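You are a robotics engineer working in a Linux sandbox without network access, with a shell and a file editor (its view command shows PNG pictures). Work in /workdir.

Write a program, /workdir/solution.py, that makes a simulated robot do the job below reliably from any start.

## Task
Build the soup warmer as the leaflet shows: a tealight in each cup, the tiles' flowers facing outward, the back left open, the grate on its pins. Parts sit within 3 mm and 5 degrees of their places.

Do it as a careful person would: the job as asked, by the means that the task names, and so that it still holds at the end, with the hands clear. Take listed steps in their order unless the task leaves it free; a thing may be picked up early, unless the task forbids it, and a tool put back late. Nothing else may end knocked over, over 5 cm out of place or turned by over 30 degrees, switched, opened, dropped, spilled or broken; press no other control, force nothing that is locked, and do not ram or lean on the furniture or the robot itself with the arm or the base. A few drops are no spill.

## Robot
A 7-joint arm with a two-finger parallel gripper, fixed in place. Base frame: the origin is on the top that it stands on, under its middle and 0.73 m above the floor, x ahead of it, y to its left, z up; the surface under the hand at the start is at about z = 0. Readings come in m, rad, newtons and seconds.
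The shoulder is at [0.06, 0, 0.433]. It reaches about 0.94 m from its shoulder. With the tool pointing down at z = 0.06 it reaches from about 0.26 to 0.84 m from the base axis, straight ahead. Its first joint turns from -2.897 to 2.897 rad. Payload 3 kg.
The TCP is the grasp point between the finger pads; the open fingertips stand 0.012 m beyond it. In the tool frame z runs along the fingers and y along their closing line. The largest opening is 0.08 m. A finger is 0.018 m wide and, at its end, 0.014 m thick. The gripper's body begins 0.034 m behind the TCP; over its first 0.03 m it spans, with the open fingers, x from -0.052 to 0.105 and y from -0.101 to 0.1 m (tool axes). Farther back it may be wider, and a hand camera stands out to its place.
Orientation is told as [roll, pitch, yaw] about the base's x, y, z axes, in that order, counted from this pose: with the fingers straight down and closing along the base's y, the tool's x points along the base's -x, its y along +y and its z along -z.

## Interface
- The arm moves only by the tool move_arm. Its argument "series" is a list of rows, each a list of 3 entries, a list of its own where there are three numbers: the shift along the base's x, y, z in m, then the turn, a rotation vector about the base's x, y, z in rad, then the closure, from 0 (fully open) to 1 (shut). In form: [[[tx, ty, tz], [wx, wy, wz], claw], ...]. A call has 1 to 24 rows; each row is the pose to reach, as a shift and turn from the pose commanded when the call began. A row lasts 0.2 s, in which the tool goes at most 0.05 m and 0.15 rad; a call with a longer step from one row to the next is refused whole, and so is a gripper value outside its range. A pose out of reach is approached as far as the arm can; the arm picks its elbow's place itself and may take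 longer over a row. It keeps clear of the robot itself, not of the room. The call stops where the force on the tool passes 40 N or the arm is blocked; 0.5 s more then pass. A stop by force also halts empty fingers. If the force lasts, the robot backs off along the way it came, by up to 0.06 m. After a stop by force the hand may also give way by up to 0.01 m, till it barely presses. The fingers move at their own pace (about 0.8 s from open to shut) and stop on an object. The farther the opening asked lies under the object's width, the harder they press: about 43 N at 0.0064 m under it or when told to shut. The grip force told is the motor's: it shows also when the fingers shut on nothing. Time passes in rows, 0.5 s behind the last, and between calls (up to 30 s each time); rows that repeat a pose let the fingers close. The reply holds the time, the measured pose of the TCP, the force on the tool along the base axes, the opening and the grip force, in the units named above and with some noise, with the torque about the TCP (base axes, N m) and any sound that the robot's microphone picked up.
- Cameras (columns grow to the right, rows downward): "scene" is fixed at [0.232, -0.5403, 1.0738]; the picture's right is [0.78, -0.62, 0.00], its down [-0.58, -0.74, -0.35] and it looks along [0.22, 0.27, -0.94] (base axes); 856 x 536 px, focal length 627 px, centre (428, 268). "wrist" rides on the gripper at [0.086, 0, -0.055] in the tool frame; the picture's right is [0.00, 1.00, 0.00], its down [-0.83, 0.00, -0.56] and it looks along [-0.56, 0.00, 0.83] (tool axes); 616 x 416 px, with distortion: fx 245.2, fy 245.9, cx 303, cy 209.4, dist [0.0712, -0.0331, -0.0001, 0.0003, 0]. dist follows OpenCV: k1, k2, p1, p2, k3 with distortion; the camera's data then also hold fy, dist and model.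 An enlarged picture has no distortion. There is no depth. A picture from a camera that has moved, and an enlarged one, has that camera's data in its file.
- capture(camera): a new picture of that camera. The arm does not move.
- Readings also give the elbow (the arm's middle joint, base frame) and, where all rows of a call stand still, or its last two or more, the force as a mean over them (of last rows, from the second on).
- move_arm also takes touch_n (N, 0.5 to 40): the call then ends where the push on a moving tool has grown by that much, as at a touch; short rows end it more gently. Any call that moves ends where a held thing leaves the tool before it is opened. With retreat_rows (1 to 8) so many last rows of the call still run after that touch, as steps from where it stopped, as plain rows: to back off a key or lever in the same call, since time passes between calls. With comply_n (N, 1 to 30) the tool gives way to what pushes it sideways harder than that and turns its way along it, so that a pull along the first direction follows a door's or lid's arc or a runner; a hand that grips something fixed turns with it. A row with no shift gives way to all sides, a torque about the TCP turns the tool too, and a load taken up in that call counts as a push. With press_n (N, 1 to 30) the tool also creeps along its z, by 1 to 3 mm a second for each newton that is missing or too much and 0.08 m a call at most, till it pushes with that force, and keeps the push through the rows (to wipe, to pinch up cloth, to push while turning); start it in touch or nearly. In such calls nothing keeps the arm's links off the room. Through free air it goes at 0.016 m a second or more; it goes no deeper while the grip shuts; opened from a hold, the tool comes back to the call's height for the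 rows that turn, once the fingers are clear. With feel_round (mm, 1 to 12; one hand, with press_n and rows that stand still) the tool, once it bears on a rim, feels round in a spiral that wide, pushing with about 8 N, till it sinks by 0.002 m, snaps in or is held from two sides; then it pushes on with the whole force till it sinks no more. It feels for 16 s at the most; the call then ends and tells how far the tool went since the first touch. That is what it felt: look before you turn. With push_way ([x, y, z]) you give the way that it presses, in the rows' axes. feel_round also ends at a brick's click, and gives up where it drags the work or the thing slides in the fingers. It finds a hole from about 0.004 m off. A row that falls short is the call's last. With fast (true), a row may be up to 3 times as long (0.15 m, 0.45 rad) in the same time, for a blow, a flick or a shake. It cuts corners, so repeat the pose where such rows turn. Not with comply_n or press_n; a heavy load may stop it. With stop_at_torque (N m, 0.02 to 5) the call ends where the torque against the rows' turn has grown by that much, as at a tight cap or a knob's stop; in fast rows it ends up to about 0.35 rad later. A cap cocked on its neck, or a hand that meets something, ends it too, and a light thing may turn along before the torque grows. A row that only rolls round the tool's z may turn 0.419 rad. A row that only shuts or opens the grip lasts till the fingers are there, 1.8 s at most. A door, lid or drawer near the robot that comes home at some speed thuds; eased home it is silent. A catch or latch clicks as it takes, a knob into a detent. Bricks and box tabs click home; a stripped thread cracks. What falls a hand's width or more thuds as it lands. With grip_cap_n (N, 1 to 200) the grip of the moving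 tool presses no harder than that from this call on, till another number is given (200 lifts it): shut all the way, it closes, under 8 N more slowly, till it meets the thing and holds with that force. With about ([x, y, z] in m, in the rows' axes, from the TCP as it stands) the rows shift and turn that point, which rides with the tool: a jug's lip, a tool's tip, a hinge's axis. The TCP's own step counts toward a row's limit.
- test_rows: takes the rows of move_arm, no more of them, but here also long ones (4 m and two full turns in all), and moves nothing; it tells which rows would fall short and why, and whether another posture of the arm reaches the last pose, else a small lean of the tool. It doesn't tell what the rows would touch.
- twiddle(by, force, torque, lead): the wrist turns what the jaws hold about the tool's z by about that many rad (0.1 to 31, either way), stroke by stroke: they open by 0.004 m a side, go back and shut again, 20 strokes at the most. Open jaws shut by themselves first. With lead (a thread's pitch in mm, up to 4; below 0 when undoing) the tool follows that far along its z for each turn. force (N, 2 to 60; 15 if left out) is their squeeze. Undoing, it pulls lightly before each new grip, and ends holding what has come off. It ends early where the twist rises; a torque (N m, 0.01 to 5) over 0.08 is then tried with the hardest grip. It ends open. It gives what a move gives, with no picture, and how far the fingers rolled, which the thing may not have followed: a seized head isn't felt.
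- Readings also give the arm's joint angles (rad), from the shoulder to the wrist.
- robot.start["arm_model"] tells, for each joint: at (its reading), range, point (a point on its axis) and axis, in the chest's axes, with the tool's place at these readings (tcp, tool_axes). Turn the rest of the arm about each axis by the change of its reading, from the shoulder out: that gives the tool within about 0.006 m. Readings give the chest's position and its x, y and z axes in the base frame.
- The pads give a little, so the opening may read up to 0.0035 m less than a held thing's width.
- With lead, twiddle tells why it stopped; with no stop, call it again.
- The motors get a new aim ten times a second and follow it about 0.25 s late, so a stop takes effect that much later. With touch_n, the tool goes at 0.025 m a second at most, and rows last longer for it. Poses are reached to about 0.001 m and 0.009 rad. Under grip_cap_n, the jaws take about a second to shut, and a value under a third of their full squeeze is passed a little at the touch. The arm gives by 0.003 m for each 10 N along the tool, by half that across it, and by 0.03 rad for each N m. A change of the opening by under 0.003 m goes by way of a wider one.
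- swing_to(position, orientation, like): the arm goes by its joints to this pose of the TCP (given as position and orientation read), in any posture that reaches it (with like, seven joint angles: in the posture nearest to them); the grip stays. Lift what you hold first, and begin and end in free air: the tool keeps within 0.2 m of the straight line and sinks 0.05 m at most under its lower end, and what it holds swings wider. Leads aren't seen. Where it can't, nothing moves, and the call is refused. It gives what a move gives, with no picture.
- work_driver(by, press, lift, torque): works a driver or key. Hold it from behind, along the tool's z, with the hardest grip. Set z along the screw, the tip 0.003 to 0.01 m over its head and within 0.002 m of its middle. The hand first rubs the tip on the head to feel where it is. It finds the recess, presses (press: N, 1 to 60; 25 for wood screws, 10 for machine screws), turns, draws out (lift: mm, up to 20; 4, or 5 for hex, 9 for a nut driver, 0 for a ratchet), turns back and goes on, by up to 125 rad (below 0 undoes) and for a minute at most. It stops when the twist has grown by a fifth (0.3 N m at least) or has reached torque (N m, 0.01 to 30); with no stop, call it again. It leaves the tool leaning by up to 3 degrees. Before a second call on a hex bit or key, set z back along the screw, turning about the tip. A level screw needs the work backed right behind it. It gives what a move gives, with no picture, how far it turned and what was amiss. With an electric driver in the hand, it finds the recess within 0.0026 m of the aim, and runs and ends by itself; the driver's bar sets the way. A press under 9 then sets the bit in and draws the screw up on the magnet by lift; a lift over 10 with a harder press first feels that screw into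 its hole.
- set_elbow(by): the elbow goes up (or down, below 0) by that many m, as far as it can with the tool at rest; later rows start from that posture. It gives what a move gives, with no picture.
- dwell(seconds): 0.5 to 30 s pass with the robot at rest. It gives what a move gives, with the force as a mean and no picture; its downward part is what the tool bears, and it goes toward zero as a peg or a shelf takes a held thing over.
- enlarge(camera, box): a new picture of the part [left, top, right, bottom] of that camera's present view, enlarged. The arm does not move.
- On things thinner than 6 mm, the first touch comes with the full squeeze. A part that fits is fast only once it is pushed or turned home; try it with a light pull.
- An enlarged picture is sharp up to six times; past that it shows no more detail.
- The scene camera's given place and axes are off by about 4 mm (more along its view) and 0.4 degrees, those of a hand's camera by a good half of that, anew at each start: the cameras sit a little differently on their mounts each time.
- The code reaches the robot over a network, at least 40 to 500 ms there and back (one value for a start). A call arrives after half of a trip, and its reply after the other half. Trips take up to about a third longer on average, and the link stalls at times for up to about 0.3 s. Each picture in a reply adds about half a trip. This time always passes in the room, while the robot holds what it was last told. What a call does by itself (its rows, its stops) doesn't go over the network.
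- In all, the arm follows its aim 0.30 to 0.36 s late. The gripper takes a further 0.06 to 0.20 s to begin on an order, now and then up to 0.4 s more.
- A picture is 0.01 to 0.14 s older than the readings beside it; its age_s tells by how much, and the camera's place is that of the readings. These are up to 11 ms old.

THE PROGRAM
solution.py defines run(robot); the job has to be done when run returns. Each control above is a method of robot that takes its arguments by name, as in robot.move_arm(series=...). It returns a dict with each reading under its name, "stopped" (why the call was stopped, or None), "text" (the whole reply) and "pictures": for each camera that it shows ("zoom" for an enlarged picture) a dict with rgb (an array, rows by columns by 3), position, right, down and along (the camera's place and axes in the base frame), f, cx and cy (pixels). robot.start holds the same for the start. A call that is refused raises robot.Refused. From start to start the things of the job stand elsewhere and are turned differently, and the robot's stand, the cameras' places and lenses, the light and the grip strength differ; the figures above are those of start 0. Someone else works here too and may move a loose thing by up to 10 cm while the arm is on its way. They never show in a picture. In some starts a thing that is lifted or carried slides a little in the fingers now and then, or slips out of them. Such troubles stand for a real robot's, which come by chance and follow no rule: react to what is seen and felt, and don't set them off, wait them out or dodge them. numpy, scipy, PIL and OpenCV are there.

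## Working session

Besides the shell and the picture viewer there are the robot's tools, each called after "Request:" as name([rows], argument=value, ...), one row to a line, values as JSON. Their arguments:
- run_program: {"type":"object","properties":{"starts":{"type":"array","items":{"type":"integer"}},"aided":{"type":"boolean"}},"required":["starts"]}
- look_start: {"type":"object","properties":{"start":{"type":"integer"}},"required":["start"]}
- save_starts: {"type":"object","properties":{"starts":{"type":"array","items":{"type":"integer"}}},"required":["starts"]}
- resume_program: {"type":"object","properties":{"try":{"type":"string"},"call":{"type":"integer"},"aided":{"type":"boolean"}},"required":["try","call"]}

Start 0 reads:
t: 0.0
position: [0.2639, -0.4421, 0.268]
orientation: [0.0, 0.0, 0.0]
force: [-0.7, -0.5, -0.4]
torque: [-0.01, 0.01, 0.01]
finger_gap: 0.08
grip_force: 0.1
joint angles: [-1.114, 0.087, -0.024, 2.438, 0.003, 0.616, -1.141]
elbow: [0.1089, -0.0986, 0.7406]
chest position: [0.0, -0.0001, 0.4328]
chest axes: [[1.0, 0.0004, 0.0], [-0.0004, 1.0, 0.0], [0.0, 0.0, 1.0]]
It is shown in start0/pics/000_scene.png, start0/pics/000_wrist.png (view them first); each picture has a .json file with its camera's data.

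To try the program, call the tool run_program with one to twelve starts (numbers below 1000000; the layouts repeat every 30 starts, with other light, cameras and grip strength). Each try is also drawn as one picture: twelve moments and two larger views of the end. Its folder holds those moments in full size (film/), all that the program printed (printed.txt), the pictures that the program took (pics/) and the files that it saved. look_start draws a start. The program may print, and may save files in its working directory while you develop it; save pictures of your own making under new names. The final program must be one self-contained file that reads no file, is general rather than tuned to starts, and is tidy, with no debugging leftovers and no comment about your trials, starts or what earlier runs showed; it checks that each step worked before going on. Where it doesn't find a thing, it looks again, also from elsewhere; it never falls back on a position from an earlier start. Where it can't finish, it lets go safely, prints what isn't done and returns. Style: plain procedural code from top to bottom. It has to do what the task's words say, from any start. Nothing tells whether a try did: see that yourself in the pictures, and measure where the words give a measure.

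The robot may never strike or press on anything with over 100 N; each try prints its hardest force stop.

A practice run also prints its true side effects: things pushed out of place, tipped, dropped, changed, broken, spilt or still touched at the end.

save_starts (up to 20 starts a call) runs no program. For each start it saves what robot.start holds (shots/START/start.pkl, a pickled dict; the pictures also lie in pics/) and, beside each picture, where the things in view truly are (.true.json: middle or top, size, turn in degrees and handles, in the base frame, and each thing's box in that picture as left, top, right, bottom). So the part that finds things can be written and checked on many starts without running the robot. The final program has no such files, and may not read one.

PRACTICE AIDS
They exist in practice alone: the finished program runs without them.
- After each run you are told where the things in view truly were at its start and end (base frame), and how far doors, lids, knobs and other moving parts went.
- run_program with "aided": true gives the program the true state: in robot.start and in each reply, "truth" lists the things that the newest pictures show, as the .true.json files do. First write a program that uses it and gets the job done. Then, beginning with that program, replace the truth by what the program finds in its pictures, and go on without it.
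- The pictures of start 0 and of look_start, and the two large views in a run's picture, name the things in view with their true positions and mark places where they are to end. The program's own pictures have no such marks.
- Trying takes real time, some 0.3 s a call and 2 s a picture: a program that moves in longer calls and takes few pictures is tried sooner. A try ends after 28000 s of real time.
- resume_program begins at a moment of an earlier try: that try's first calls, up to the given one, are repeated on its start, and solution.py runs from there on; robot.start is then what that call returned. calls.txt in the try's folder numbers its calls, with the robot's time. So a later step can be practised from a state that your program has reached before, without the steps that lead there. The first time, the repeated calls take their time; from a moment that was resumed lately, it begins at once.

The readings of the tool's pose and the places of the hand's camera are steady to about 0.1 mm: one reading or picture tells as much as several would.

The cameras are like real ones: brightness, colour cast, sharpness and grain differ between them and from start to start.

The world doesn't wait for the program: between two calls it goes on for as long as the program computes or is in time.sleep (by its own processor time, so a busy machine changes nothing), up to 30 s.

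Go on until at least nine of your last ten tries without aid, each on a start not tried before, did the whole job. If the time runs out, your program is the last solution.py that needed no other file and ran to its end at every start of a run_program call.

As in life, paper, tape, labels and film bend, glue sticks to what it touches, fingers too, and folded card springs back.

```bash
cd /workdir; ls -laR . | head -50; cat start0/pics/*.json; nproc; free -g
```

```text
.:
total 16
drwxr-xr-x  4 agent agent 4096 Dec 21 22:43 .
drwxr-xr-x 22 root  root  4096 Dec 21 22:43 ..
drwxr-xr-x  2 agent agent 4096 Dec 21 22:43 pics
drwxr-xr-x  3 agent agent 4096 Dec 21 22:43 start0

./pics:
total 8
drwxr-xr-x 2 agent agent 4096 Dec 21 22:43 .
drwxr-xr-x 4 agent agent 4096 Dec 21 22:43 ..

./start0:
total 12
drwxr-xr-x 3 agent agent 4096 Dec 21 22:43 .
drwxr-xr-x 4 agent agent 4096 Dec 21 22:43 ..
drwxr-xr-x 2 agent agent 4096 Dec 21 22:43 pics

./start0/pics:
total 944
drwxr-xr-x 2 agent agent   4096 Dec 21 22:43 .
drwxr-xr-x 3 agent agent   4096 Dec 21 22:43 ..
-rw-r--r-- 1 agent agent    196 Jan  1  1970 000_scene.json
-rw-r--r-- 1 agent agent 618972 Jan  1  1970 000_scene.png
-rw-r--r-- 1 agent agent    274 Jan  1  1970 000_wrist.json
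-rw-r--r-- 1 agent agent 324816 Jan  1  1970 000_wrist.png
{"position": [0.232, -0.5403, 1.0738], "right": [0.7846, -0.62, 0.0], "down": [-0.5813, -0.7357, -0.3475], "along": [0.2154, 0.2727, -0.9377], "f": 626.8, "cx": 428.0, "cy": 268.0, "age_s": 0.082}{"position": [0.178, -0.442, 0.3227], "right": [0.0001, 1.0, -0.0016], "down": [0.8272, 0.0009, 0.5619], "along": [0.5619, -0.0013, -0.8272], "f": 245.2, "cx": 303.0, "cy": 209.4, "fy": 245.9, "dist": [0.0712, -0.0331, -0.0001, 0.0003, 0], "model": "radial", "age_s": 0.105}2
               total        used        free      shared  buff/cache   available
Mem:               3           0           3           0           0           3
Swap:              0           0           0
```

View /workdir/start0/pics/000_scene.png

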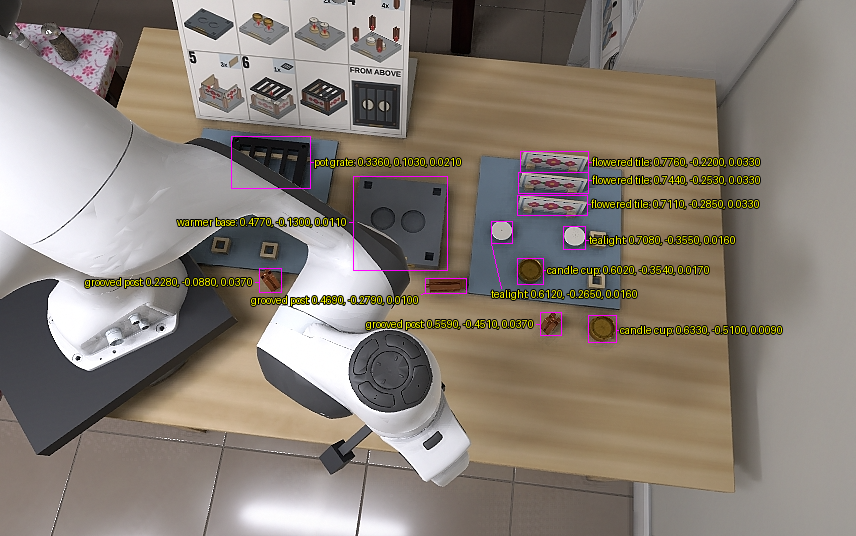

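View /workdir/start0/pics/000_wrist.png

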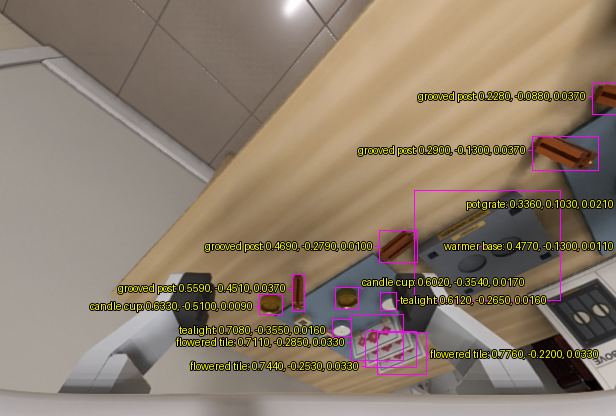

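Request:
save_starts(starts=[0,1,2,3,4,5,6,7,8,9,10,11,12,13,14,15,16,17,18,19])

```text
shots/0: start.pkl, pics/000_scene.true.json, pics/000_wrist.true.json
shots/1: start.pkl, pics/000_scene.true.json, pics/000_wrist.true.json
shots/2: start.pkl, pics/000_scene.true.json, pics/000_wrist.true.json
shots/3: start.pkl, pics/000_scene.true.json, pics/000_wrist.true.json
shots/4: start.pkl, pics/000_scene.true.json, pics/000_wrist.true.json
shots/5: start.pkl, pics/000_scene.true.json, pics/000_wrist.true.json
shots/6: start.pkl, pics/000_scene.true.json, pics/000_wrist.true.json
shots/7: start.pkl, pics/000_scene.true.json, pics/000_wrist.true.json
shots/8: start.pkl, pics/000_scene.true.json, pics/000_wrist.true.json
shots/9: start.pkl, pics/000_scene.true.json, pics/000_wrist.true.json
shots/10: start.pkl, pics/000_scene.true.json, pics/000_wrist.true.json
shots/11: start.pkl, pics/000_scene.true.json, pics/000_wrist.true.json
shots/12: start.pkl, pics/000_scene.true.json, pics/000_wrist.true.json
shots/13: start.pkl, pics/000_scene.true.json, pics/000_wrist.true.json
shots/14: start.pkl, pics/000_scene.true.json, pics/000_wrist.true.json
shots/15: start.pkl, pics/000_scene.true.json, pics/000_wrist.true.json
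shots/16: start.pkl, pics/000_scene.true.json, pics/000_wrist.true.json
shots/17: start.pkl, pics/000_scene.true.json, pics/000_wrist.true.json
shots/18: start.pkl, pics/000_scene.true.json, pics/000_wrist.true.json
shots/19: start.pkl, pics/000_scene.true.json, pics/000_wrist.true.json
```

Request:
look_start(start=1)

```text
t: 0.0
position: [0.2387, -0.481, 0.3485]
orientation: [0.0, 0.0, 0.0]
force: [0.2, -0.3, 0.0]
torque: [-0.01, 0.05, -0.01]
finger_gap: 0.0798
grip_force: 0.0
joint angles: [-1.206, 0.002, -0.009, 2.295, 0.0, 0.845, -1.216]
elbow: [0.0847, -0.078, 0.7504]
chest position: [0.0, 0.0001, 0.4331]
chest axes: [[1.0, 0.0004, 0.0], [-0.0004, 1.0, 0.0], [0.0, 0.0, 1.0]]
pictures: runs/002_start1/pics/000_scene.png, runs/002_start1/pics/000_wrist.png
```

```bash
cd /workdir; ls -R shots/0 runs; cat shots/0/pics/000_scene.true.json; echo; python3 -c "
import pickle,pprint
d=pickle.load(open('shots/0/start.pkl','rb'))
for k,v in d.items():
    if k=='pictures':
        for c,p in v.items(): print(c,{a:(b if a!='rgb' else b.shape) for a,b in p.items()})
    else: print(k); pprint.pprint(v)
"; python3 -V; pip list 2>/dev/null
```

```text
runs:
002_start1

runs/002_start1:
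pics

runs/002_start1/pics:
000_scene.json
000_scene.png
000_wrist.json
000_wrist.png

shots/0:
pics
start.pkl

shots/0/pics:
000_scene.json
000_scene.png
000_scene.true.json
000_wrist.json
000_wrist.png
000_wrist.true.json
{"time_s": 0.0, "things": [{"name": "warmer base", "centre": [0.477, -0.13, 0.011], "size": [0.165, 0.165, 0.022], "yaw": -45.0, "tilt": 0, "foot_top_z": [0.0, 0.022], "box": [353, 176, 447, 270]}, {"name": "candle cup", "centre": [0.602, -0.354, 0.017], "size": [0.045, 0.045, 0.018], "yaw": -176.0, "tilt": 0, "foot_top_z": [0.008, 0.026], "box": [517, 258, 543, 284]}, {"name": "tealight", "centre": [0.612, -0.265, 0.016], "size": [0.038, 0.038, 0.016], "yaw": -45.0, "tilt": 0, "foot_top_z": [0.008, 0.024], "box": [491, 221, 512, 243]}, {"name": "candle cup", "centre": [0.633, -0.51, 0.009], "size": [0.045, 0.045, 0.018], "yaw": 130.0, "tilt": 0, "foot_top_z": [0.0, 0.018], "box": [588, 315, 616, 342]}, {"name": "tealight", "centre": [0.708, -0.355, 0.016], "size": [0.038, 0.038, 0.016], "yaw": 165.0, "tilt": 0, "foot_top_z": [0.008, 0.024], "box": [563, 226, 585, 249]}, {"name": "grooved post", "centre": [0.469, -0.279, 0.01], "size": [0.02, 0.02, 0.073], "yaw": -172.0, "tilt": 90, "foot_top_z": [0.0, 0.02], "box": [425, 278, 466, 293]}, {"name": "grooved post", "centre": [0.559, -0.451, 0.037], "size": [0.02, 0.02, 0.073], "yaw": -88.0, "tilt": 0, "foot_top_z": [0.0, 0.073], "box": [540, 312, 561, 335]}, {"name": "grooved post", "centre": [0.228, -0.088, 0.037], "size": [0.02, 0.02, 0.073], "yaw": 88.0, "tilt": 0, "foot_top_z": [0.0, 0.073], "box": [259, 268, 281, 292]}, {"name": "grooved post", "centre": [0.29, -0.13, 0.037], "size": [0.02, 0.02, 0.073], "yaw": -95.0, "tilt": 0, "foot_top_z": [0.0, 0.073]}, {"name": "flowered tile", "centre": [0.711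, -0.285, 0.033], "size": [0.119, 0.004, 0.05], "yaw": -45.0, "tilt": 0, "foot_top_z": [0.008, 0.058], "box": [517, 195, 587, 215]}, {"name": "flowered tile", "centre": [0.744, -0.253, 0.033], "size": [0.119, 0.004, 0.05], "yaw": -45.0, "tilt": 0, "foot_top_z": [0.008, 0.058], "box": [518, 172, 588, 193]}, {"name": "flowered tile", "centre": [0.776, -0.22, 0.033], "size": [0.119, 0.004, 0.05], "yaw": -45.0, "tilt": 0, "foot_top_z": [0.008, 0.058], "box": [520, 151, 588, 172]}, {"name": "pot grate", "centre": [0.336, 0.103, 0.021], "size": [0.148, 0.148, 0.009], "yaw": -45.0, "tilt": 0, "foot_top_z": [0.016, 0.025], "box": [231, 136, 310, 188]}]}
stopped
None
text
('t: 0.0\n'
 'position: [0.2639, -0.4421, 0.268]\n'
 'orientation: [0.0, 0.0, 0.0]\n'
 'force: [-0.7, -0.5, -0.4]\n'
 'torque: [-0.01, 0.01, 0.01]\n'
 'finger_gap: 0.08\n'
 'grip_force: 0.1\n'
 'joint angles: [-1.114, 0.087, -0.024, 2.438, 0.003, 0.616, -1.141]\n'
 'elbow: [0.1089, -0.0986, 0.7406]\n'
 'chest position: [0.0, -0.0001, 0.4328]\n'
 'chest axes: [[1.0, 0.0004, 0.0], [-0.0004, 1.0, 0.0], [0.0, 0.0, 1.0]]')
t
0.0
position
[0.2639, -0.4421, 0.268]
orientation
[0.0, 0.0, 0.0]
force
[-0.7, -0.5, -0.4]
torque
[-0.01, 0.01, 0.01]
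finger_gap
0.08
grip_force
0.1
joint angles
[-1.114, 0.087, -0.024, 2.438, 0.003, 0.616, -1.141]
elbow
[0.1089, -0.0986, 0.7406]
chest position
[0.0, -0.0001, 0.4328]
chest axes
[[1.0, 0.0004, 0.0], [-0.0004, 1.0, 0.0], [0.0, 0.0, 1.0]]
scene {'position': array([ 0.232 , -0.5403,  1.0738]), 'right': array([ 0.7846, -0.62  ,  0.    ]), 'down': array([-0.5813, -0.7357, -0.3475]), 'along': array([ 0.2154,  0.2727, -0.9377]), 'f': 626.8, 'cx': 428.0, 'cy': 268.0, 'age_s': 0.082, 'rgb': (536, 856, 3)}
wrist {'position': array([ 0.178 , -0.442 ,  0.3227]), 'right': array([ 1.0e-04,  1.0e+00, -1.6e-03]), 'down': array([0.8272, 0.0009, 0.5619]), 'along': array([ 0.5619, -0.0013, -0.8272]), 'f': 245.2, 'cx': 303.0, 'cy': 209.4, 'fy': 245.9, 'dist': array([ 0.0712, -0.0331, -0.0001,  0.0003,  0.    ]), 'model': 'radial', 'age_s': 0.105, 'rgb': (416, 616, 3)}
arm_model
{'at': [-1.11404, 0.08657, -0.02478, 2.43822, 0.00367, 0.6168, -1.14197],
 'axis': [[0.0, 0.0, 1.0],
          [0.8975, 0.441, 0.0],
          [0.0381, -0.0776, 0.9963],
          [0.9081, 0.4188, -0.0021],
          [0.2407, -0.526, -0.8157],
          [0.9093, 0.4161, 0.0],
          [0.0, 0.0, -1.0]],
 'point': [[0.06, 0.0, 0.0],
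           [0.06, 0.0, 0.0],
           [0.072, -0.0245, 0.3149],
           [0.1065, -0.0992, 0.3077],
           [0.2272, -0.3622, 0.0422],
           [0.2272, -0.3622, 0.0422],
           [0.2638, -0.4422, -0.0648]],
 'range': [[-2.86234, 2.86234],
           [-1.72788, 1.72788],
           [-2.86234, 2.86234],
           [0.10472, 3.03687],
           [-2.86234, 2.86234],
           [-0.57596, 3.12414],
           [-3.64774, 2.07694]],
 'slides': [False, False, False, False, False, False, False],
 'tcp': [0.2638, -0.4422, -0.1648],
 'tool_axes': [[-1.0, -0.0004, 0.0], [-0.0004, 1.0, 0.0], [0.0, 0.0, -1.0]]}
Python 3.13.15
```

View /workdir/runs/002_start1/pics/000_scene.png

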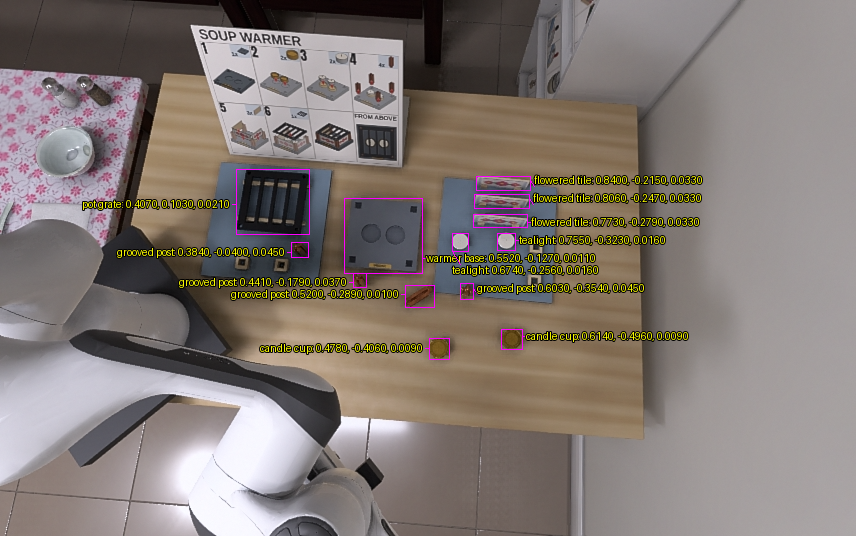

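View /workdir/shots/0/pics/000_scene.png

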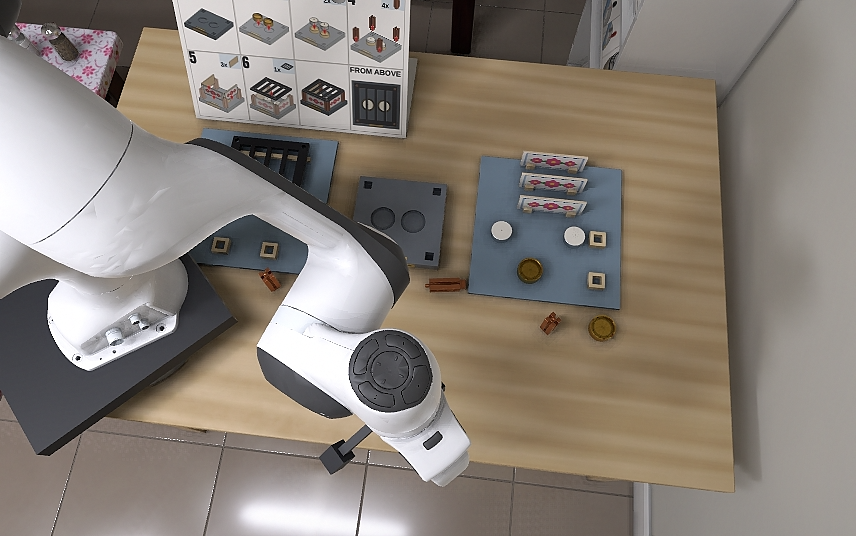

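Request:
save_starts(starts=[20,21,22,23,24,25,26,27,28,29])

```text
shots/20: start.pkl, pics/000_scene.true.json, pics/000_wrist.true.json
shots/21: start.pkl, pics/000_scene.true.json, pics/000_wrist.true.json
shots/22: start.pkl, pics/000_scene.true.json, pics/000_wrist.true.json
shots/23: start.pkl, pics/000_scene.true.json, pics/000_wrist.true.json
shots/24: start.pkl, pics/000_scene.true.json, pics/000_wrist.true.json
shots/25: start.pkl, pics/000_scene.true.json, pics/000_wrist.true.json
shots/26: start.pkl, pics/000_scene.true.json, pics/000_wrist.true.json
shots/27: start.pkl, pics/000_scene.true.json, pics/000_wrist.true.json
shots/28: start.pkl, pics/000_scene.true.json, pics/000_wrist.true.json
shots/29: start.pkl, pics/000_scene.true.json, pics/000_wrist.true.json
```

```bash
cd /workdir; mkdir -p v; python3 -c "
import cv2,numpy as np,json
for g in range(5):
    ims=[]
    for s in range(g*6,g*6+6):
        im=cv2.imread(f'shots/{s}/pics/000_scene.png'); cv2.putText(im,str(s),(10,30),0,1,(0,0,255),2); 
        print(s,im.shape)
        ims.append(cv2.resize(im,(856,536)))
    cv2.imwrite(f'v/sheet{g}.png',np.vstack([np.hstack(ims[i:i+2]) for i in (0,2,4)]))
"
```

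```text
0 (536, 856, 3)
1 (536, 856, 3)
2 (536, 856, 3)
3 (536, 856, 3)
4 (536, 856, 3)
5 (536, 856, 3)
6 (536, 856, 3)
7 (536, 856, 3)
8 (536, 856, 3)
9 (536, 856, 3)
10 (536, 856, 3)
11 (536, 856, 3)
12 (536, 856, 3)
13 (536, 856, 3)
14 (536, 856, 3)
15 (536, 856, 3)
16 (536, 856, 3)
17 (536, 856, 3)
18 (536, 856, 3)
19 (536, 856, 3)
20 (536, 856, 3)
21 (536, 856, 3)
22 (536, 856, 3)
23 (536, 856, 3)
24 (536, 856, 3)
25 (536, 856, 3)
26 (536, 856, 3)
27 (536, 856, 3)
28 (536, 856, 3)
29 (536, 856, 3)
```

View /workdir/v/sheet0.png

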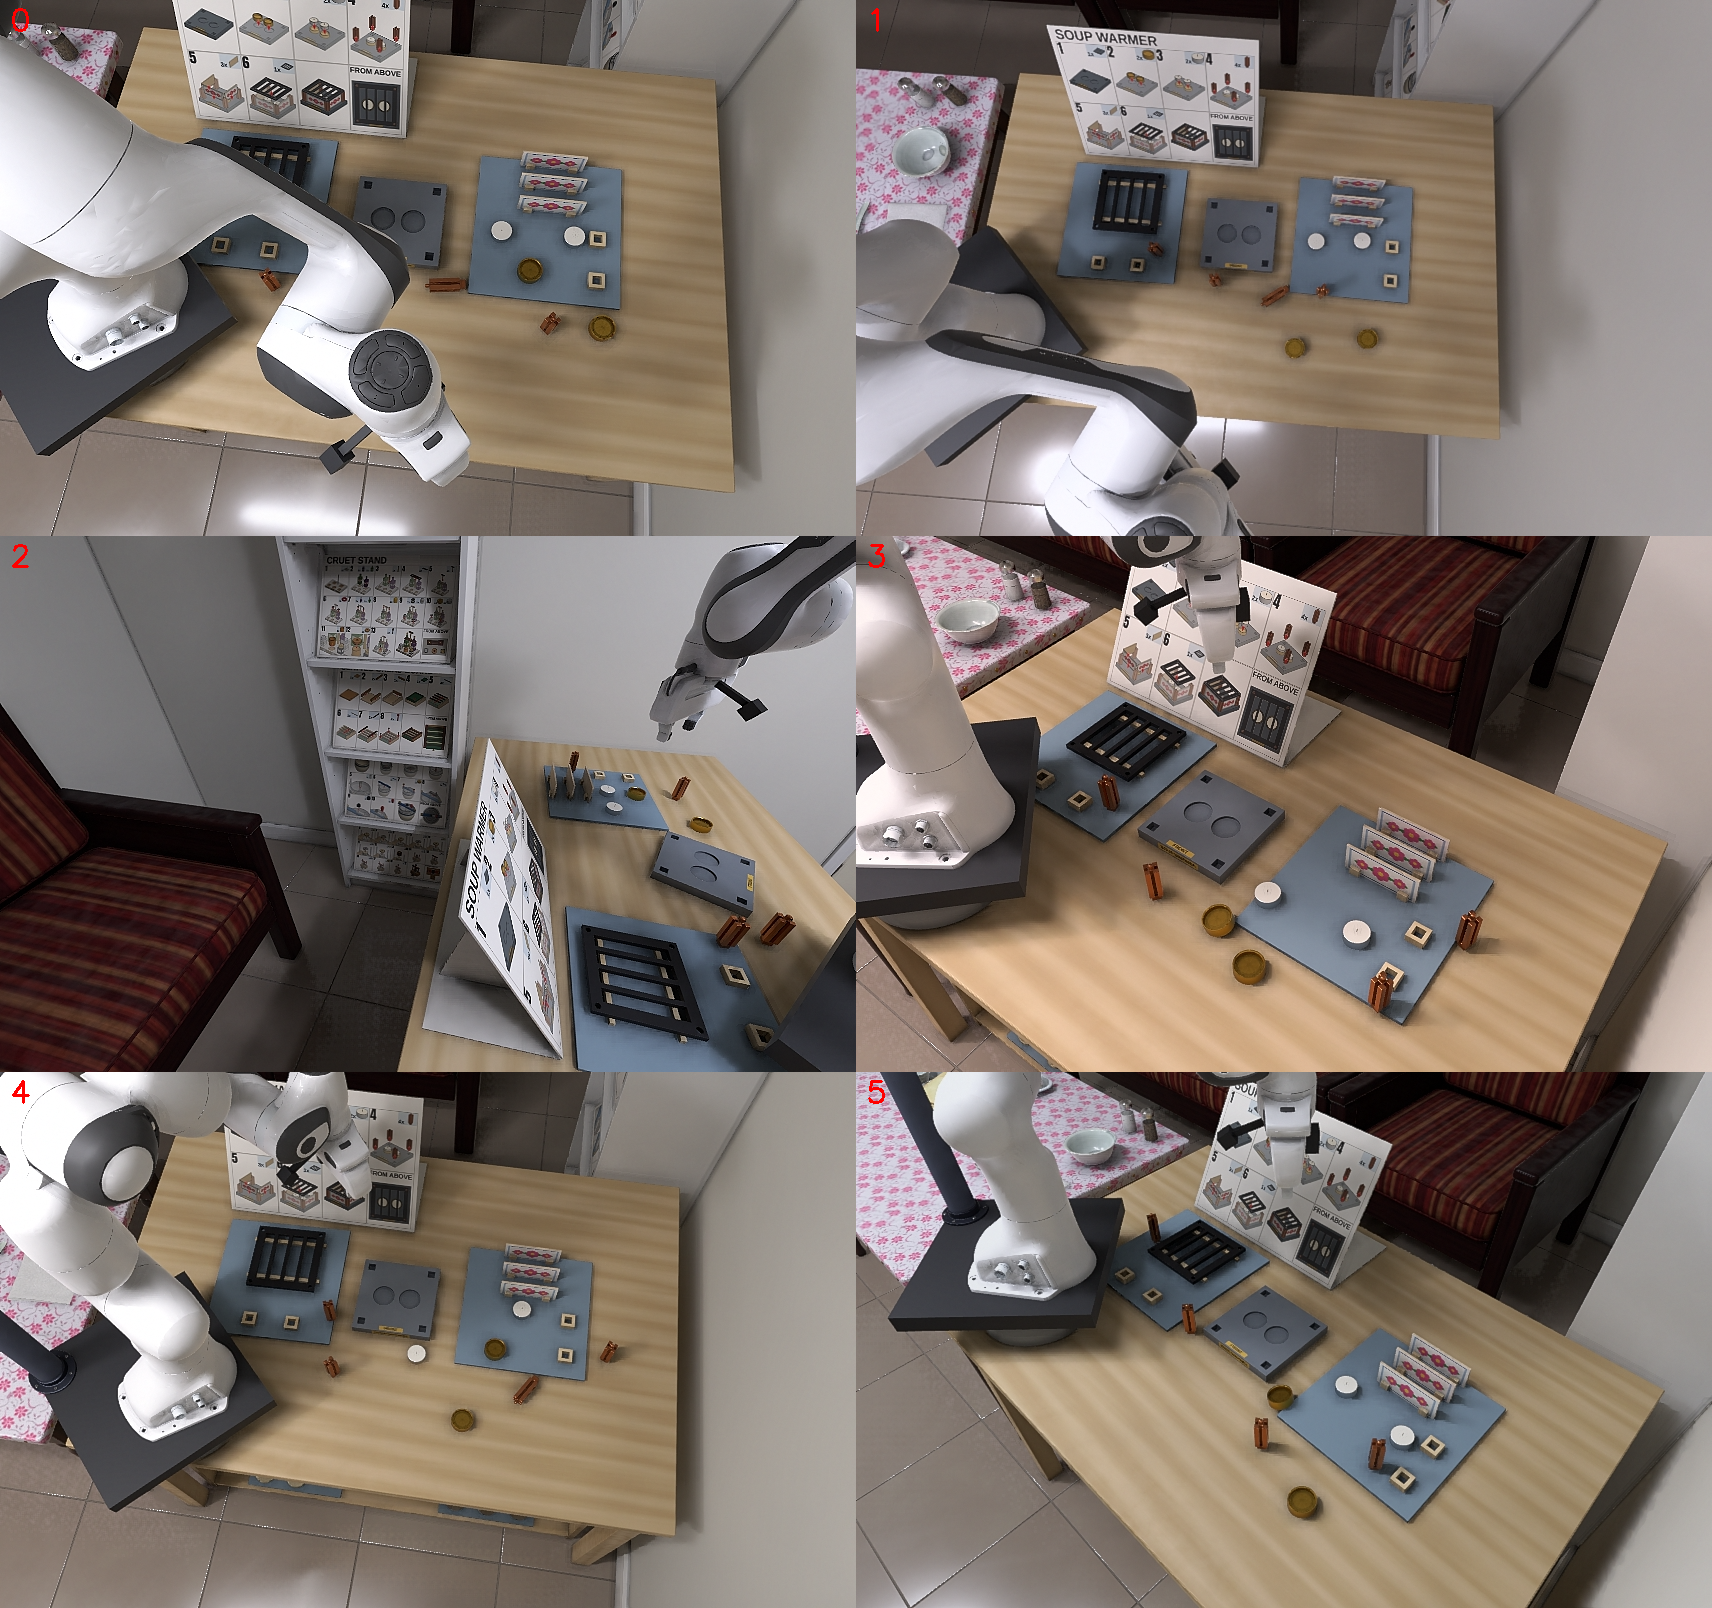

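View /workdir/v/sheet1.png

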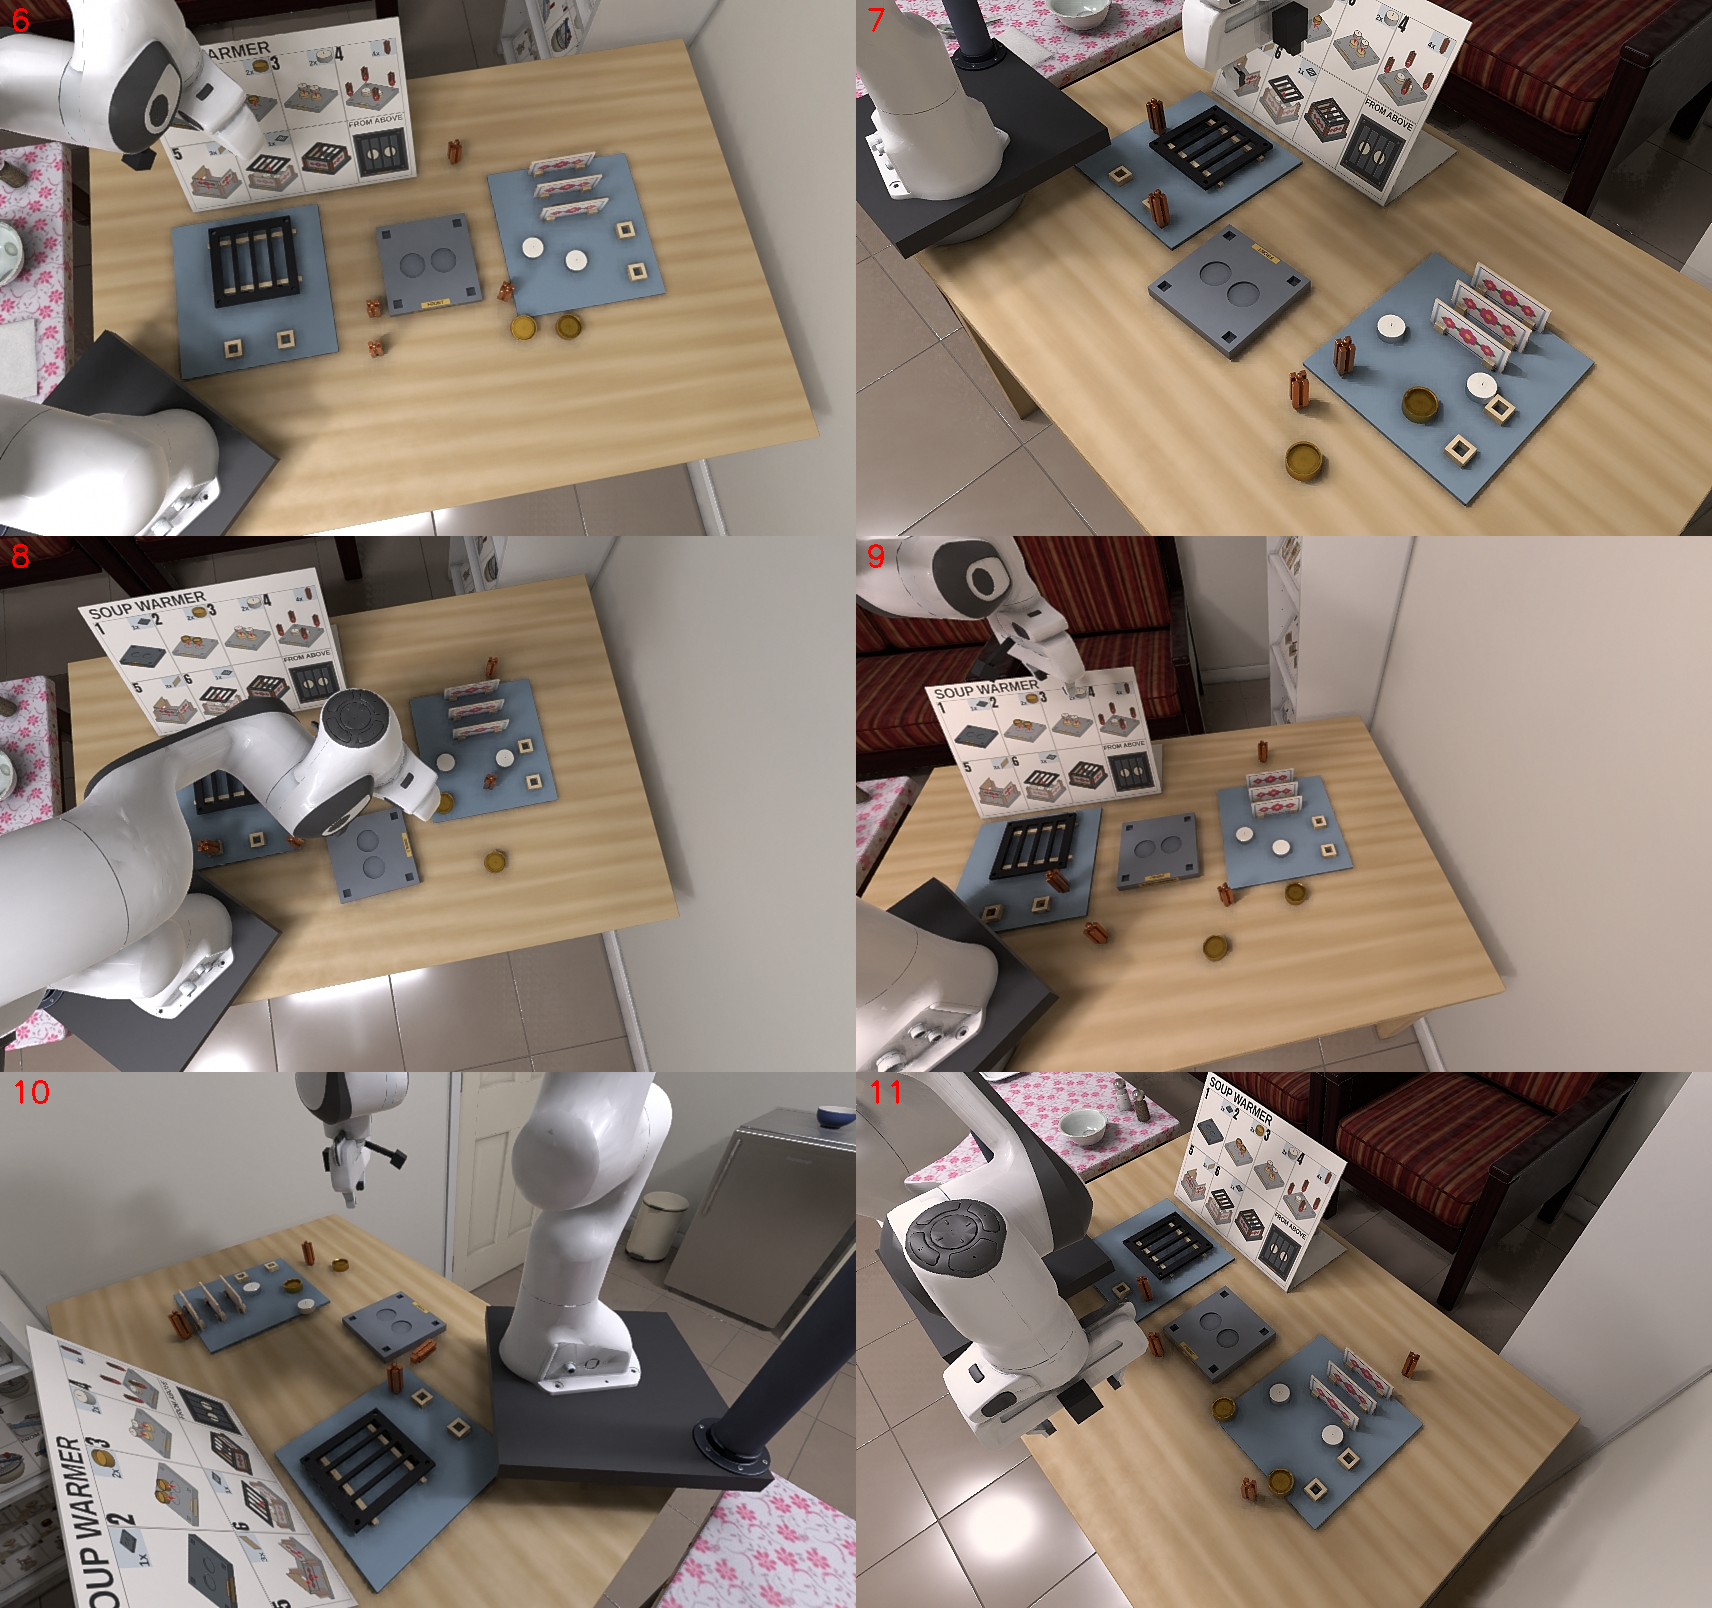

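```bash
cd /workdir; python3 -c "
import json,pickle,numpy as np
for s in range(30):
    th=json.load(open(f'shots/{s}/pics/000_scene.true.json'))['things']
    th2=json.load(open(f'shots/{s}/pics/000_wrist.true.json'))['things']
    for t in th2:
        if not any(t['centre']==u['centre'] for u in th): th.append(t)
    d=pickle.load(open(f'shots/{s}/start.pkl','rb'))
    b=[t for t in th if t['name']=='warmer base'][0]
    a=np.radians(b['yaw']); R=np.array([[np.cos(a),np.sin(a)],[-np.sin(a),np.cos(a)]])
    print(s,'base',b['centre'][:2],b['yaw'],b['size'][0],'tcp',np.round(d['position'],2),'cam',np.round(d['pictures']['scene']['position'],2),int(d['pictures']['scene']['f']), int(d['pictures']['wrist']['f']),len(th))
    o=''
    for t in sorted(th,key=lambda t:t['name']):
        if t is b: continue
        p=R@(np.array(t['centre'][:2])-b['centre'][:2])
        o+=' %s(%d,%d,%d|%d%s)'%(t['name'].split()[-1][:2] if t['name']!='flowered tile' else 'TL',p[0]*1000,p[1]*1000,t['centre'][2]*1000,(t['yaw']-b['yaw']+180)%360-180,'L' if t['tilt'] else '')
    print('  ',o)
"
```

```text
0 base [0.477, -0.13] -45.0 0.165 tcp [ 0.26 -0.44  0.27] cam [ 0.23 -0.54  1.07] 626 245 13
    cu(246,-70,17|-131) cu(379,-158,9|175) TL(275,55,33|0) TL(275,101,33|0) TL(275,147,33|0) po(99,-111,10|-127L) po(284,-168,37|-43) po(-205,-146,37|133) po(-132,-132,37|-50) gr(-264,65,21|0) te(190,0,16|0) te(322,4,16|-150)
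1 base [0.552, -0.127] -45.0 0.165 tcp [ 0.24 -0.48  0.35] cam [ 0.42 -0.43  1.09] 482 245 13
    cu(144,-249,9|5) cu(304,-217,9|68) TL(263,48,33|-1) TL(264,94,33|-1) TL(265,141,33|-1) po(91,-137,10|127L) po(196,-124,45|126) po(-180,-57,45|86) po(-41,-115,37|-172) gr(-265,60,21|0) te(177,-4,16|-1) te(282,4,16|35)
2 base [0.346, -0.127] -71.0 0.165 tcp [ 0.49 -0.11  0.28] cam [0.22 0.65 0.56] 355 245 14
    cu(176,19,9|27) cu(214,176,17|26) TL(157,294,33|26) TL(137,336,33|26) TL(117,377,33|26) po(237,364,45|-69) po(280,87,37|161) po(-185,-46,45|-151) po(-123,-107,37|-77) bo(173,262,11|26) gr(-341,58,21|23) te(105,207,16|26) te(181,244,16|26)
3 base [0.41, 0.014] -45.0 0.165 tcp [0.44 0.15 0.25] cam [ 0.39 -0.78  0.87] 733 245 16
    cu(125,-139,13|-12L) cu(203,-172,9|157) TL(275,51,33|0) TL(275,96,33|0) TL(275,143,33|0) po(373,-123,45|72) po(421,31,37|-111) po(-154,-64,45|-163) po(17,-152,37|142) le(-200,272,133|0) bo(-253,17,11|0) bo(275,14,11|0) gr(-243,62,21|0) te(156,-66,16|37) te(296,-50,16|-128)
4 base [0.481, -0.056] -45.0 0.165 tcp [0.47 0.11 0.28] cam [ 0.11 -0.67  1.41] 736 245 15
    cu(219,-88,17|-22) cu(172,-247,9|67) TL(275,50,33|0) TL(275,96,33|0) TL(275,142,33|0) po(449,-68,37|65) po(292,-165,10|-100L) po(-130,-62,45|-71) po(-101,-183,37|142) le(-200,270,133|0) bo(-262,13,11|2) gr(-253,58,21|2) te(60,-120,8|-12) te(265,9,16|-107)
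5 base [0.446, -0.092] -45.0 0.165 tcp [0.48 0.01 0.28] cam [ 0.46 -0.85  0.82] 588 245 16
    cu(127,-94,13|110L) cu(282,-210,9|-5) TL(281,52,33|-1) TL(282,98,33|-1) TL(282,144,33|-1) po(322,-87,45|128) po(165,-178,37|-52) po(-365,28,45|-28) po(-109,-92,37|49) le(-200,271,133|0) bo(-275,14,11|0) bo(280,16,11|-1) gr(-265,59,21|0) te(195,-2,16|-1) te(325,-19,16|-75)
6 base [0.552, -0.127] -45.0 0.165 tcp [0.46 0.17 0.32] cam [ 0.29 -0.3   1.06] 606 245 15
    cu(142,-142,13|156L) cu(222,-155,9|-48) TL(274,50,33|0) TL(275,96,33|0) TL(274,142,33|0) po(121,-80,37|-32) po(84,197,37|-79) po(-113,-139,37|3) po(-107,-70,37|-7) le(-200,271,133|0) bo(-316,12,11|0) gr(-306,57,21|0) te(189,-5,16|0) te(260,-41,16|21)
7 base [0.461, 0.187] -176.0 0.165 tcp [0.44 0.29 0.34] cam [ 0.98 -0.21  0.83] 736 245 15
    cu(-251,128,9|66) cu(-313,-23,17|96) TL(-304,-143,33|176) TL(-307,-188,33|176) TL(-311,-234,33|176) po(-206,-1,45|62) po(-193,70,37|146) po(167,-19,45|174) po(335,-162,45|99) le(142,-391,133|176) bo(246,-145,11|176) gr(233,-189,21|176) te(-216,-93,16|176) te(-357,-96,16|-46)
8 base [0.364, -0.175] 49.0 0.165 tcp [ 0.46 -0.16  0.31] cam [ 0.33 -0.34  1.11] 532 245 14
    cu(64,-171,17|21) cu(-80,-243,9|26) TL(197,-288,33|-94) TL(244,-291,33|-94) TL(289,-294,33|-94) po(78,-273,45|158) po(325,-350,37|69) po(94,310,47|-93) po(61,138,45|-157) bo(162,-285,11|-94) gr(241,251,21|-93) te(148,-199,16|-94) te(125,-322,16|-121)
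9 base [0.445, -0.021] -45.0 0.165 tcp [0.51 0.23 0.31] cam [ 0.22 -0.5   0.72] 369 245 15
    cu(103,-238,9|111) cu(273,-161,9|-69) TL(275,51,33|0) TL(275,97,33|0) TL(275,143,33|0) po(135,-150,37|28) po(273,242,37|144) po(-103,-179,37|169) po(-186,-60,45|-79) le(-207,270,133|0) bo(-274,15,11|0) gr(-265,60,21|0) te(190,-4,16|0) te(264,-55,16|127)
10 base [0.339, -0.172] -47.0 0.165 tcp [ 0.42 -0.3   0.25] cam [0.22 0.5  0.56] 393 245 14
    cu(272,107,17|-132) cu(299,-38,9|-29) TL(305,239,33|1) TL(304,286,33|1) TL(303,332,33|1) po(366,16,37|-54) po(256,364,37|-150) po(-160,110,45|-167) po(-109,1,10|-169L) bo(306,203,11|1) gr(-257,234,21|4) te(176,120,16|177) te(324,191,16|37)
11 base [0.38, 0.3] 0.0 0.165 tcp [0.53 0.01 0.32] cam [0.91 0.   0.89] 509 245 13
    cu(144,-102,17|141) cu(315,-115,17|-90) TL(275,50,33|0) TL(275,97,33|0) TL(275,143,33|0) po(295,-166,37|-60) po(317,216,37|18) po(-45,-119,37|-46) po(-172,-57,45|-24) gr(-265,60,21|0) te(189,-5,16|0) te(315,9,16|-29)
12 base [0.38, 0.3] 0.0 0.165 tcp [0.48 0.05 0.31] cam [ 0.71 -0.01  1.07] 510 245 13
    cu(178,-109,17|-87) cu(303,-121,17|-24) TL(275,50,33|0) TL(275,97,33|0) TL(275,143,33|0) po(175,-169,37|-20) po(438,5,37|-21) po(112,-175,37|-104) bo(275,15,11|0) gr(-265,60,21|0) te(189,-5,16|0) te(275,-5,16|0)
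13 base [0.491, 0.148] -91.0 0.165 tcp [0.44 0.34 0.32] cam [-1.16 -1.09  0.87] 736 245 14
    cu(-36,216,17|-73) cu(38,256,9|-33) TL(-207,260,33|91) TL(-253,259,33|91) TL(-299,258,33|91) po(-38,282,45|20) po(-74,131,45|95) le(-424,-202,133|91) bo(-161,-325,11|91) bo(-171,261,11|91) gr(-206,-317,21|91) te(-150,176,16|91) te(-153,317,16|114)
14 base [0.414, -0.166] 131.0 0.165 tcp [0.47 0.12 0.33] cam [ 0.17 -0.22  1.05] 630 245 15
    cu(-295,-36,17|-1) cu(-400,-32,17|-177) TL(-286,-175,33|-163) TL(-273,-219,33|-163) TL(-259,-263,33|-163) po(-311,-347,37|109) po(-152,-357,37|-180) po(176,-67,45|53) po(170,-20,45|-179) le(207,-383,133|-176) bo(264,-122,11|-176) gr(257,-168,21|-176) te(-222,-96,16|-163) te(-355,-143,16|83)
15 base [0.481, -0.127] -45.0 0.165 tcp [ 0.48 -0.06  0.29] cam [ 0.05 -0.65  0.56] 402 245 16
    cu(170,-113,17|104) cu(313,-183,9|-20) TL(274,50,33|0) TL(275,96,33|0) TL(274,142,33|0) po(391,56,45|-66) po(251,-144,37|165) po(-98,-141,37|76) po(-84,-183,37|57) le(-200,270,133|0) bo(-276,13,11|0) bo(275,14,11|0) gr(-266,58,21|0) te(190,-4,16|0) te(292,-21,16|-178)
16 base [0.516, -0.162] -45.0 0.165 tcp [ 0.45 -0.06  0.3 ] cam [ 0.05 -0.5   0.56] 440 245 15
    cu(200,-111,17|-4) cu(210,-229,9|-54) TL(275,50,33|0) TL(275,96,33|0) TL(275,142,33|0) po(87,-121,37|84) po(361,-139,37|170) po(-94,-141,37|61) po(38,-141,37|-28) le(-199,271,133|0) bo(-270,14,11|-1) gr(-259,58,21|-1) te(190,-4,16|0) te(388,-31,16|76)
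17 base [0.38, 0.3] 0.0 0.165 tcp [0.19 0.39 0.31] cam [ 0.31 -0.11  1.06] 679 245 15
    cu(159,-212,9|-120) cu(266,-139,14|119L) TL(275,50,33|0) TL(275,97,33|0) TL(275,143,33|0) po(435,-148,37|-178) po(307,181,37|133) po(-209,-180,10|167L) po(-111,-154,37|69) le(-200,271,133|0) bo(-306,10,11|-2) gr(-295,54,21|-2) te(64,-138,8|83) te(302,-17,16|-23)
18 base [0.481, -0.056] -45.0 0.165 tcp [ 0.42 -0.24  0.34] cam [0.22 0.5  0.72] 417 245 14
    cu(79,-154,9|-30) cu(294,-164,9|56) TL(275,50,33|0) TL(275,96,33|0) TL(275,142,33|0) po(383,-177,37|155) po(456,-89,37|124) po(-119,-74,10|-45L) po(-86,-147,37|-74) bo(275,14,11|0) gr(-294,57,21|3) te(190,-4,16|0) te(304,-84,16|32)
19 base [0.38, 0.3] 0.0 0.165 tcp [0.47 0.16 0.27] cam [ 0.71 -0.16  1.44] 698 245 14
    cu(188,-169,9|149) cu(333,-179,9|78) TL(275,50,33|0) TL(275,97,33|0) TL(275,143,33|0) po(460,-74,37|-60) po(445,17,37|162) po(-93,-145,10|-104L) po(-42,-173,37|-100) bo(275,15,11|0) gr(-265,60,21|0) te(189,-5,16|0) te(299,-9,16|-178)
20 base [0.35, 0.173] -1.0 0.165 tcp [0.51 0.05 0.28] cam [ 0.74 -0.01  1.07] 514 245 12
    cu(157,30,14|12L) cu(264,-60,9|49) TL(301,183,33|1) TL(301,229,33|1) TL(300,275,33|1) po(193,-47,37|-20) po(423,269,45|-108) bo(302,147,11|1) gr(-238,182,21|1) te(217,125,16|1) te(296,95,16|72)
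21 base [0.351, -0.099] 47.0 0.165 tcp [ 0.3  -0.38  0.35] cam [ 0.41 -0.46  1.05] 573 245 13
    cu(-50,-238,9|-6) cu(31,-287,17|-92) TL(163,-292,33|-92) TL(209,-294,33|-92) TL(255,-295,33|-92) po(33,-228,45|100) po(128,-441,37|-37) po(85,182,45|67) po(64,113,37|-51) gr(189,248,21|-90) te(109,-205,16|-92) te(67,-350,16|-98)
22 base [0.38, 0.3] 0.0 0.165 tcp [0.31 0.43 0.28] cam [ 0.47 -0.08  1.13] 675 245 15
    cu(168,-99,17|116) cu(287,-203,9|119) TL(275,50,33|0) TL(275,97,33|0) TL(275,143,33|0) po(435,38,37|167) po(422,-72,37|157) po(-50,-175,37|148) po(-121,-161,37|-93) le(-200,271,133|0) bo(-271,12,11|-3) gr(-259,55,21|-3) te(189,-5,16|0) te(291,-3,16|-138)
23 base [0.334, -0.197] -6.0 0.165 tcp [ 0.26 -0.36  0.27] cam [ 0.22 -0.57  1.45] 724 245 13
    cu(209,-70,17|-41) cu(178,-234,9|12) TL(359,-27,33|-41) TL(389,7,33|-41) TL(419,42,33|-41) po(322,-225,45|178) po(254,-144,45|166) po(-135,100,37|16) po(-93,136,45|-103) gr(-68,329,21|-39) te(258,-14,16|-41) te(327,-131,16|-4)
24 base [0.38, 0.3] 0.0 0.165 tcp [0.13 0.41 0.26] cam [ 0.52 -0.18  1.06] 727 245 15
    cu(51,-210,9|-26) cu(284,-138,14|-41L) TL(282,51,33|1) TL(281,98,33|1) TL(280,144,33|1) po(206,-161,37|17) po(456,3,37|153) po(-372,54,45|141) po(-194,-177,10|122L) le(-216,269,133|0) bo(-275,15,11|0) gr(-265,60,21|0) te(197,-6,16|1) te(304,6,16|26)
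25 base [0.445, -0.021] -45.0 0.165 tcp [0.52 0.1  0.27] cam [ 0.57 -0.64  0.9 ] 475 245 16
    cu(97,-284,9|112) cu(354,-156,9|154) TL(275,51,33|0) TL(275,97,33|0) TL(275,143,33|0) po(320,0,45|83) po(305,217,37|151) po(-195,-89,45|-65) po(28,-142,37|-54) le(-200,272,133|0) bo(-309,17,11|0) bo(275,15,11|0) gr(-299,62,21|0) te(190,-4,16|0) te(275,-4,16|0)
26 base [0.41, -0.056] -45.0 0.165 tcp [ 0.46 -0.31  0.29] cam [0.22 0.5  0.56] 352 245 14
    cu(190,-79,17|0) cu(224,-159,9|-85) TL(275,50,33|0) TL(275,96,33|0) TL(275,142,33|0) po(106,-142,37|-60) po(386,137,45|121) po(-124,-145,37|-25) po(-189,-141,37|-59) bo(275,14,11|0) gr(-264,59,21|0) te(190,-4,16|0) te(275,-4,16|0)
27 base [0.481, -0.127] -45.0 0.165 tcp [0.5  0.01 0.28] cam [ 0.4  -0.67  1.42] 734 245 15
    cu(190,-79,17|0) cu(111,-223,9|45) TL(274,50,33|0) TL(275,96,33|0) TL(274,142,33|0) po(366,-43,45|-60) po(277,-60,45|-85) po(-167,-115,45|21) po(-124,-106,37|85) le(-215,273,133|0) bo(-275,14,11|0) gr(-265,60,21|0) te(190,-4,16|0) te(275,-4,16|0)
28 base [0.48, 0.3] 0.0 0.165 tcp [0.48 0.06 0.34] cam [ 0.41 -0.14  1.41] 736 245 12
    cu(127,-166,15|-129L) cu(316,-131,17|-69) TL(249,27,33|4) TL(246,73,33|4) TL(243,118,33|4) po(383,-111,45|-138) po(206,-78,45|-128) po(-73,-143,37|63) gr(-301,56,21|3) te(168,-34,16|4) te(259,-10,16|-86)
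29 base [0.41, -0.056] -45.0 0.165 tcp [ 0.43 -0.22  0.26] cam [0.22 0.65 0.72] 369 245 14
    cu(210,-241,9|-68) cu(384,-36,17|69) TL(275,50,33|0) TL(275,96,33|0) TL(275,142,33|0) po(433,71,37|32) po(299,-140,37|93) po(-156,-103,45|179) po(-44,-160,37|138) bo(275,14,11|0) gr(-264,59,21|0) te(190,-4,16|0) te(275,-4,16|0)
```

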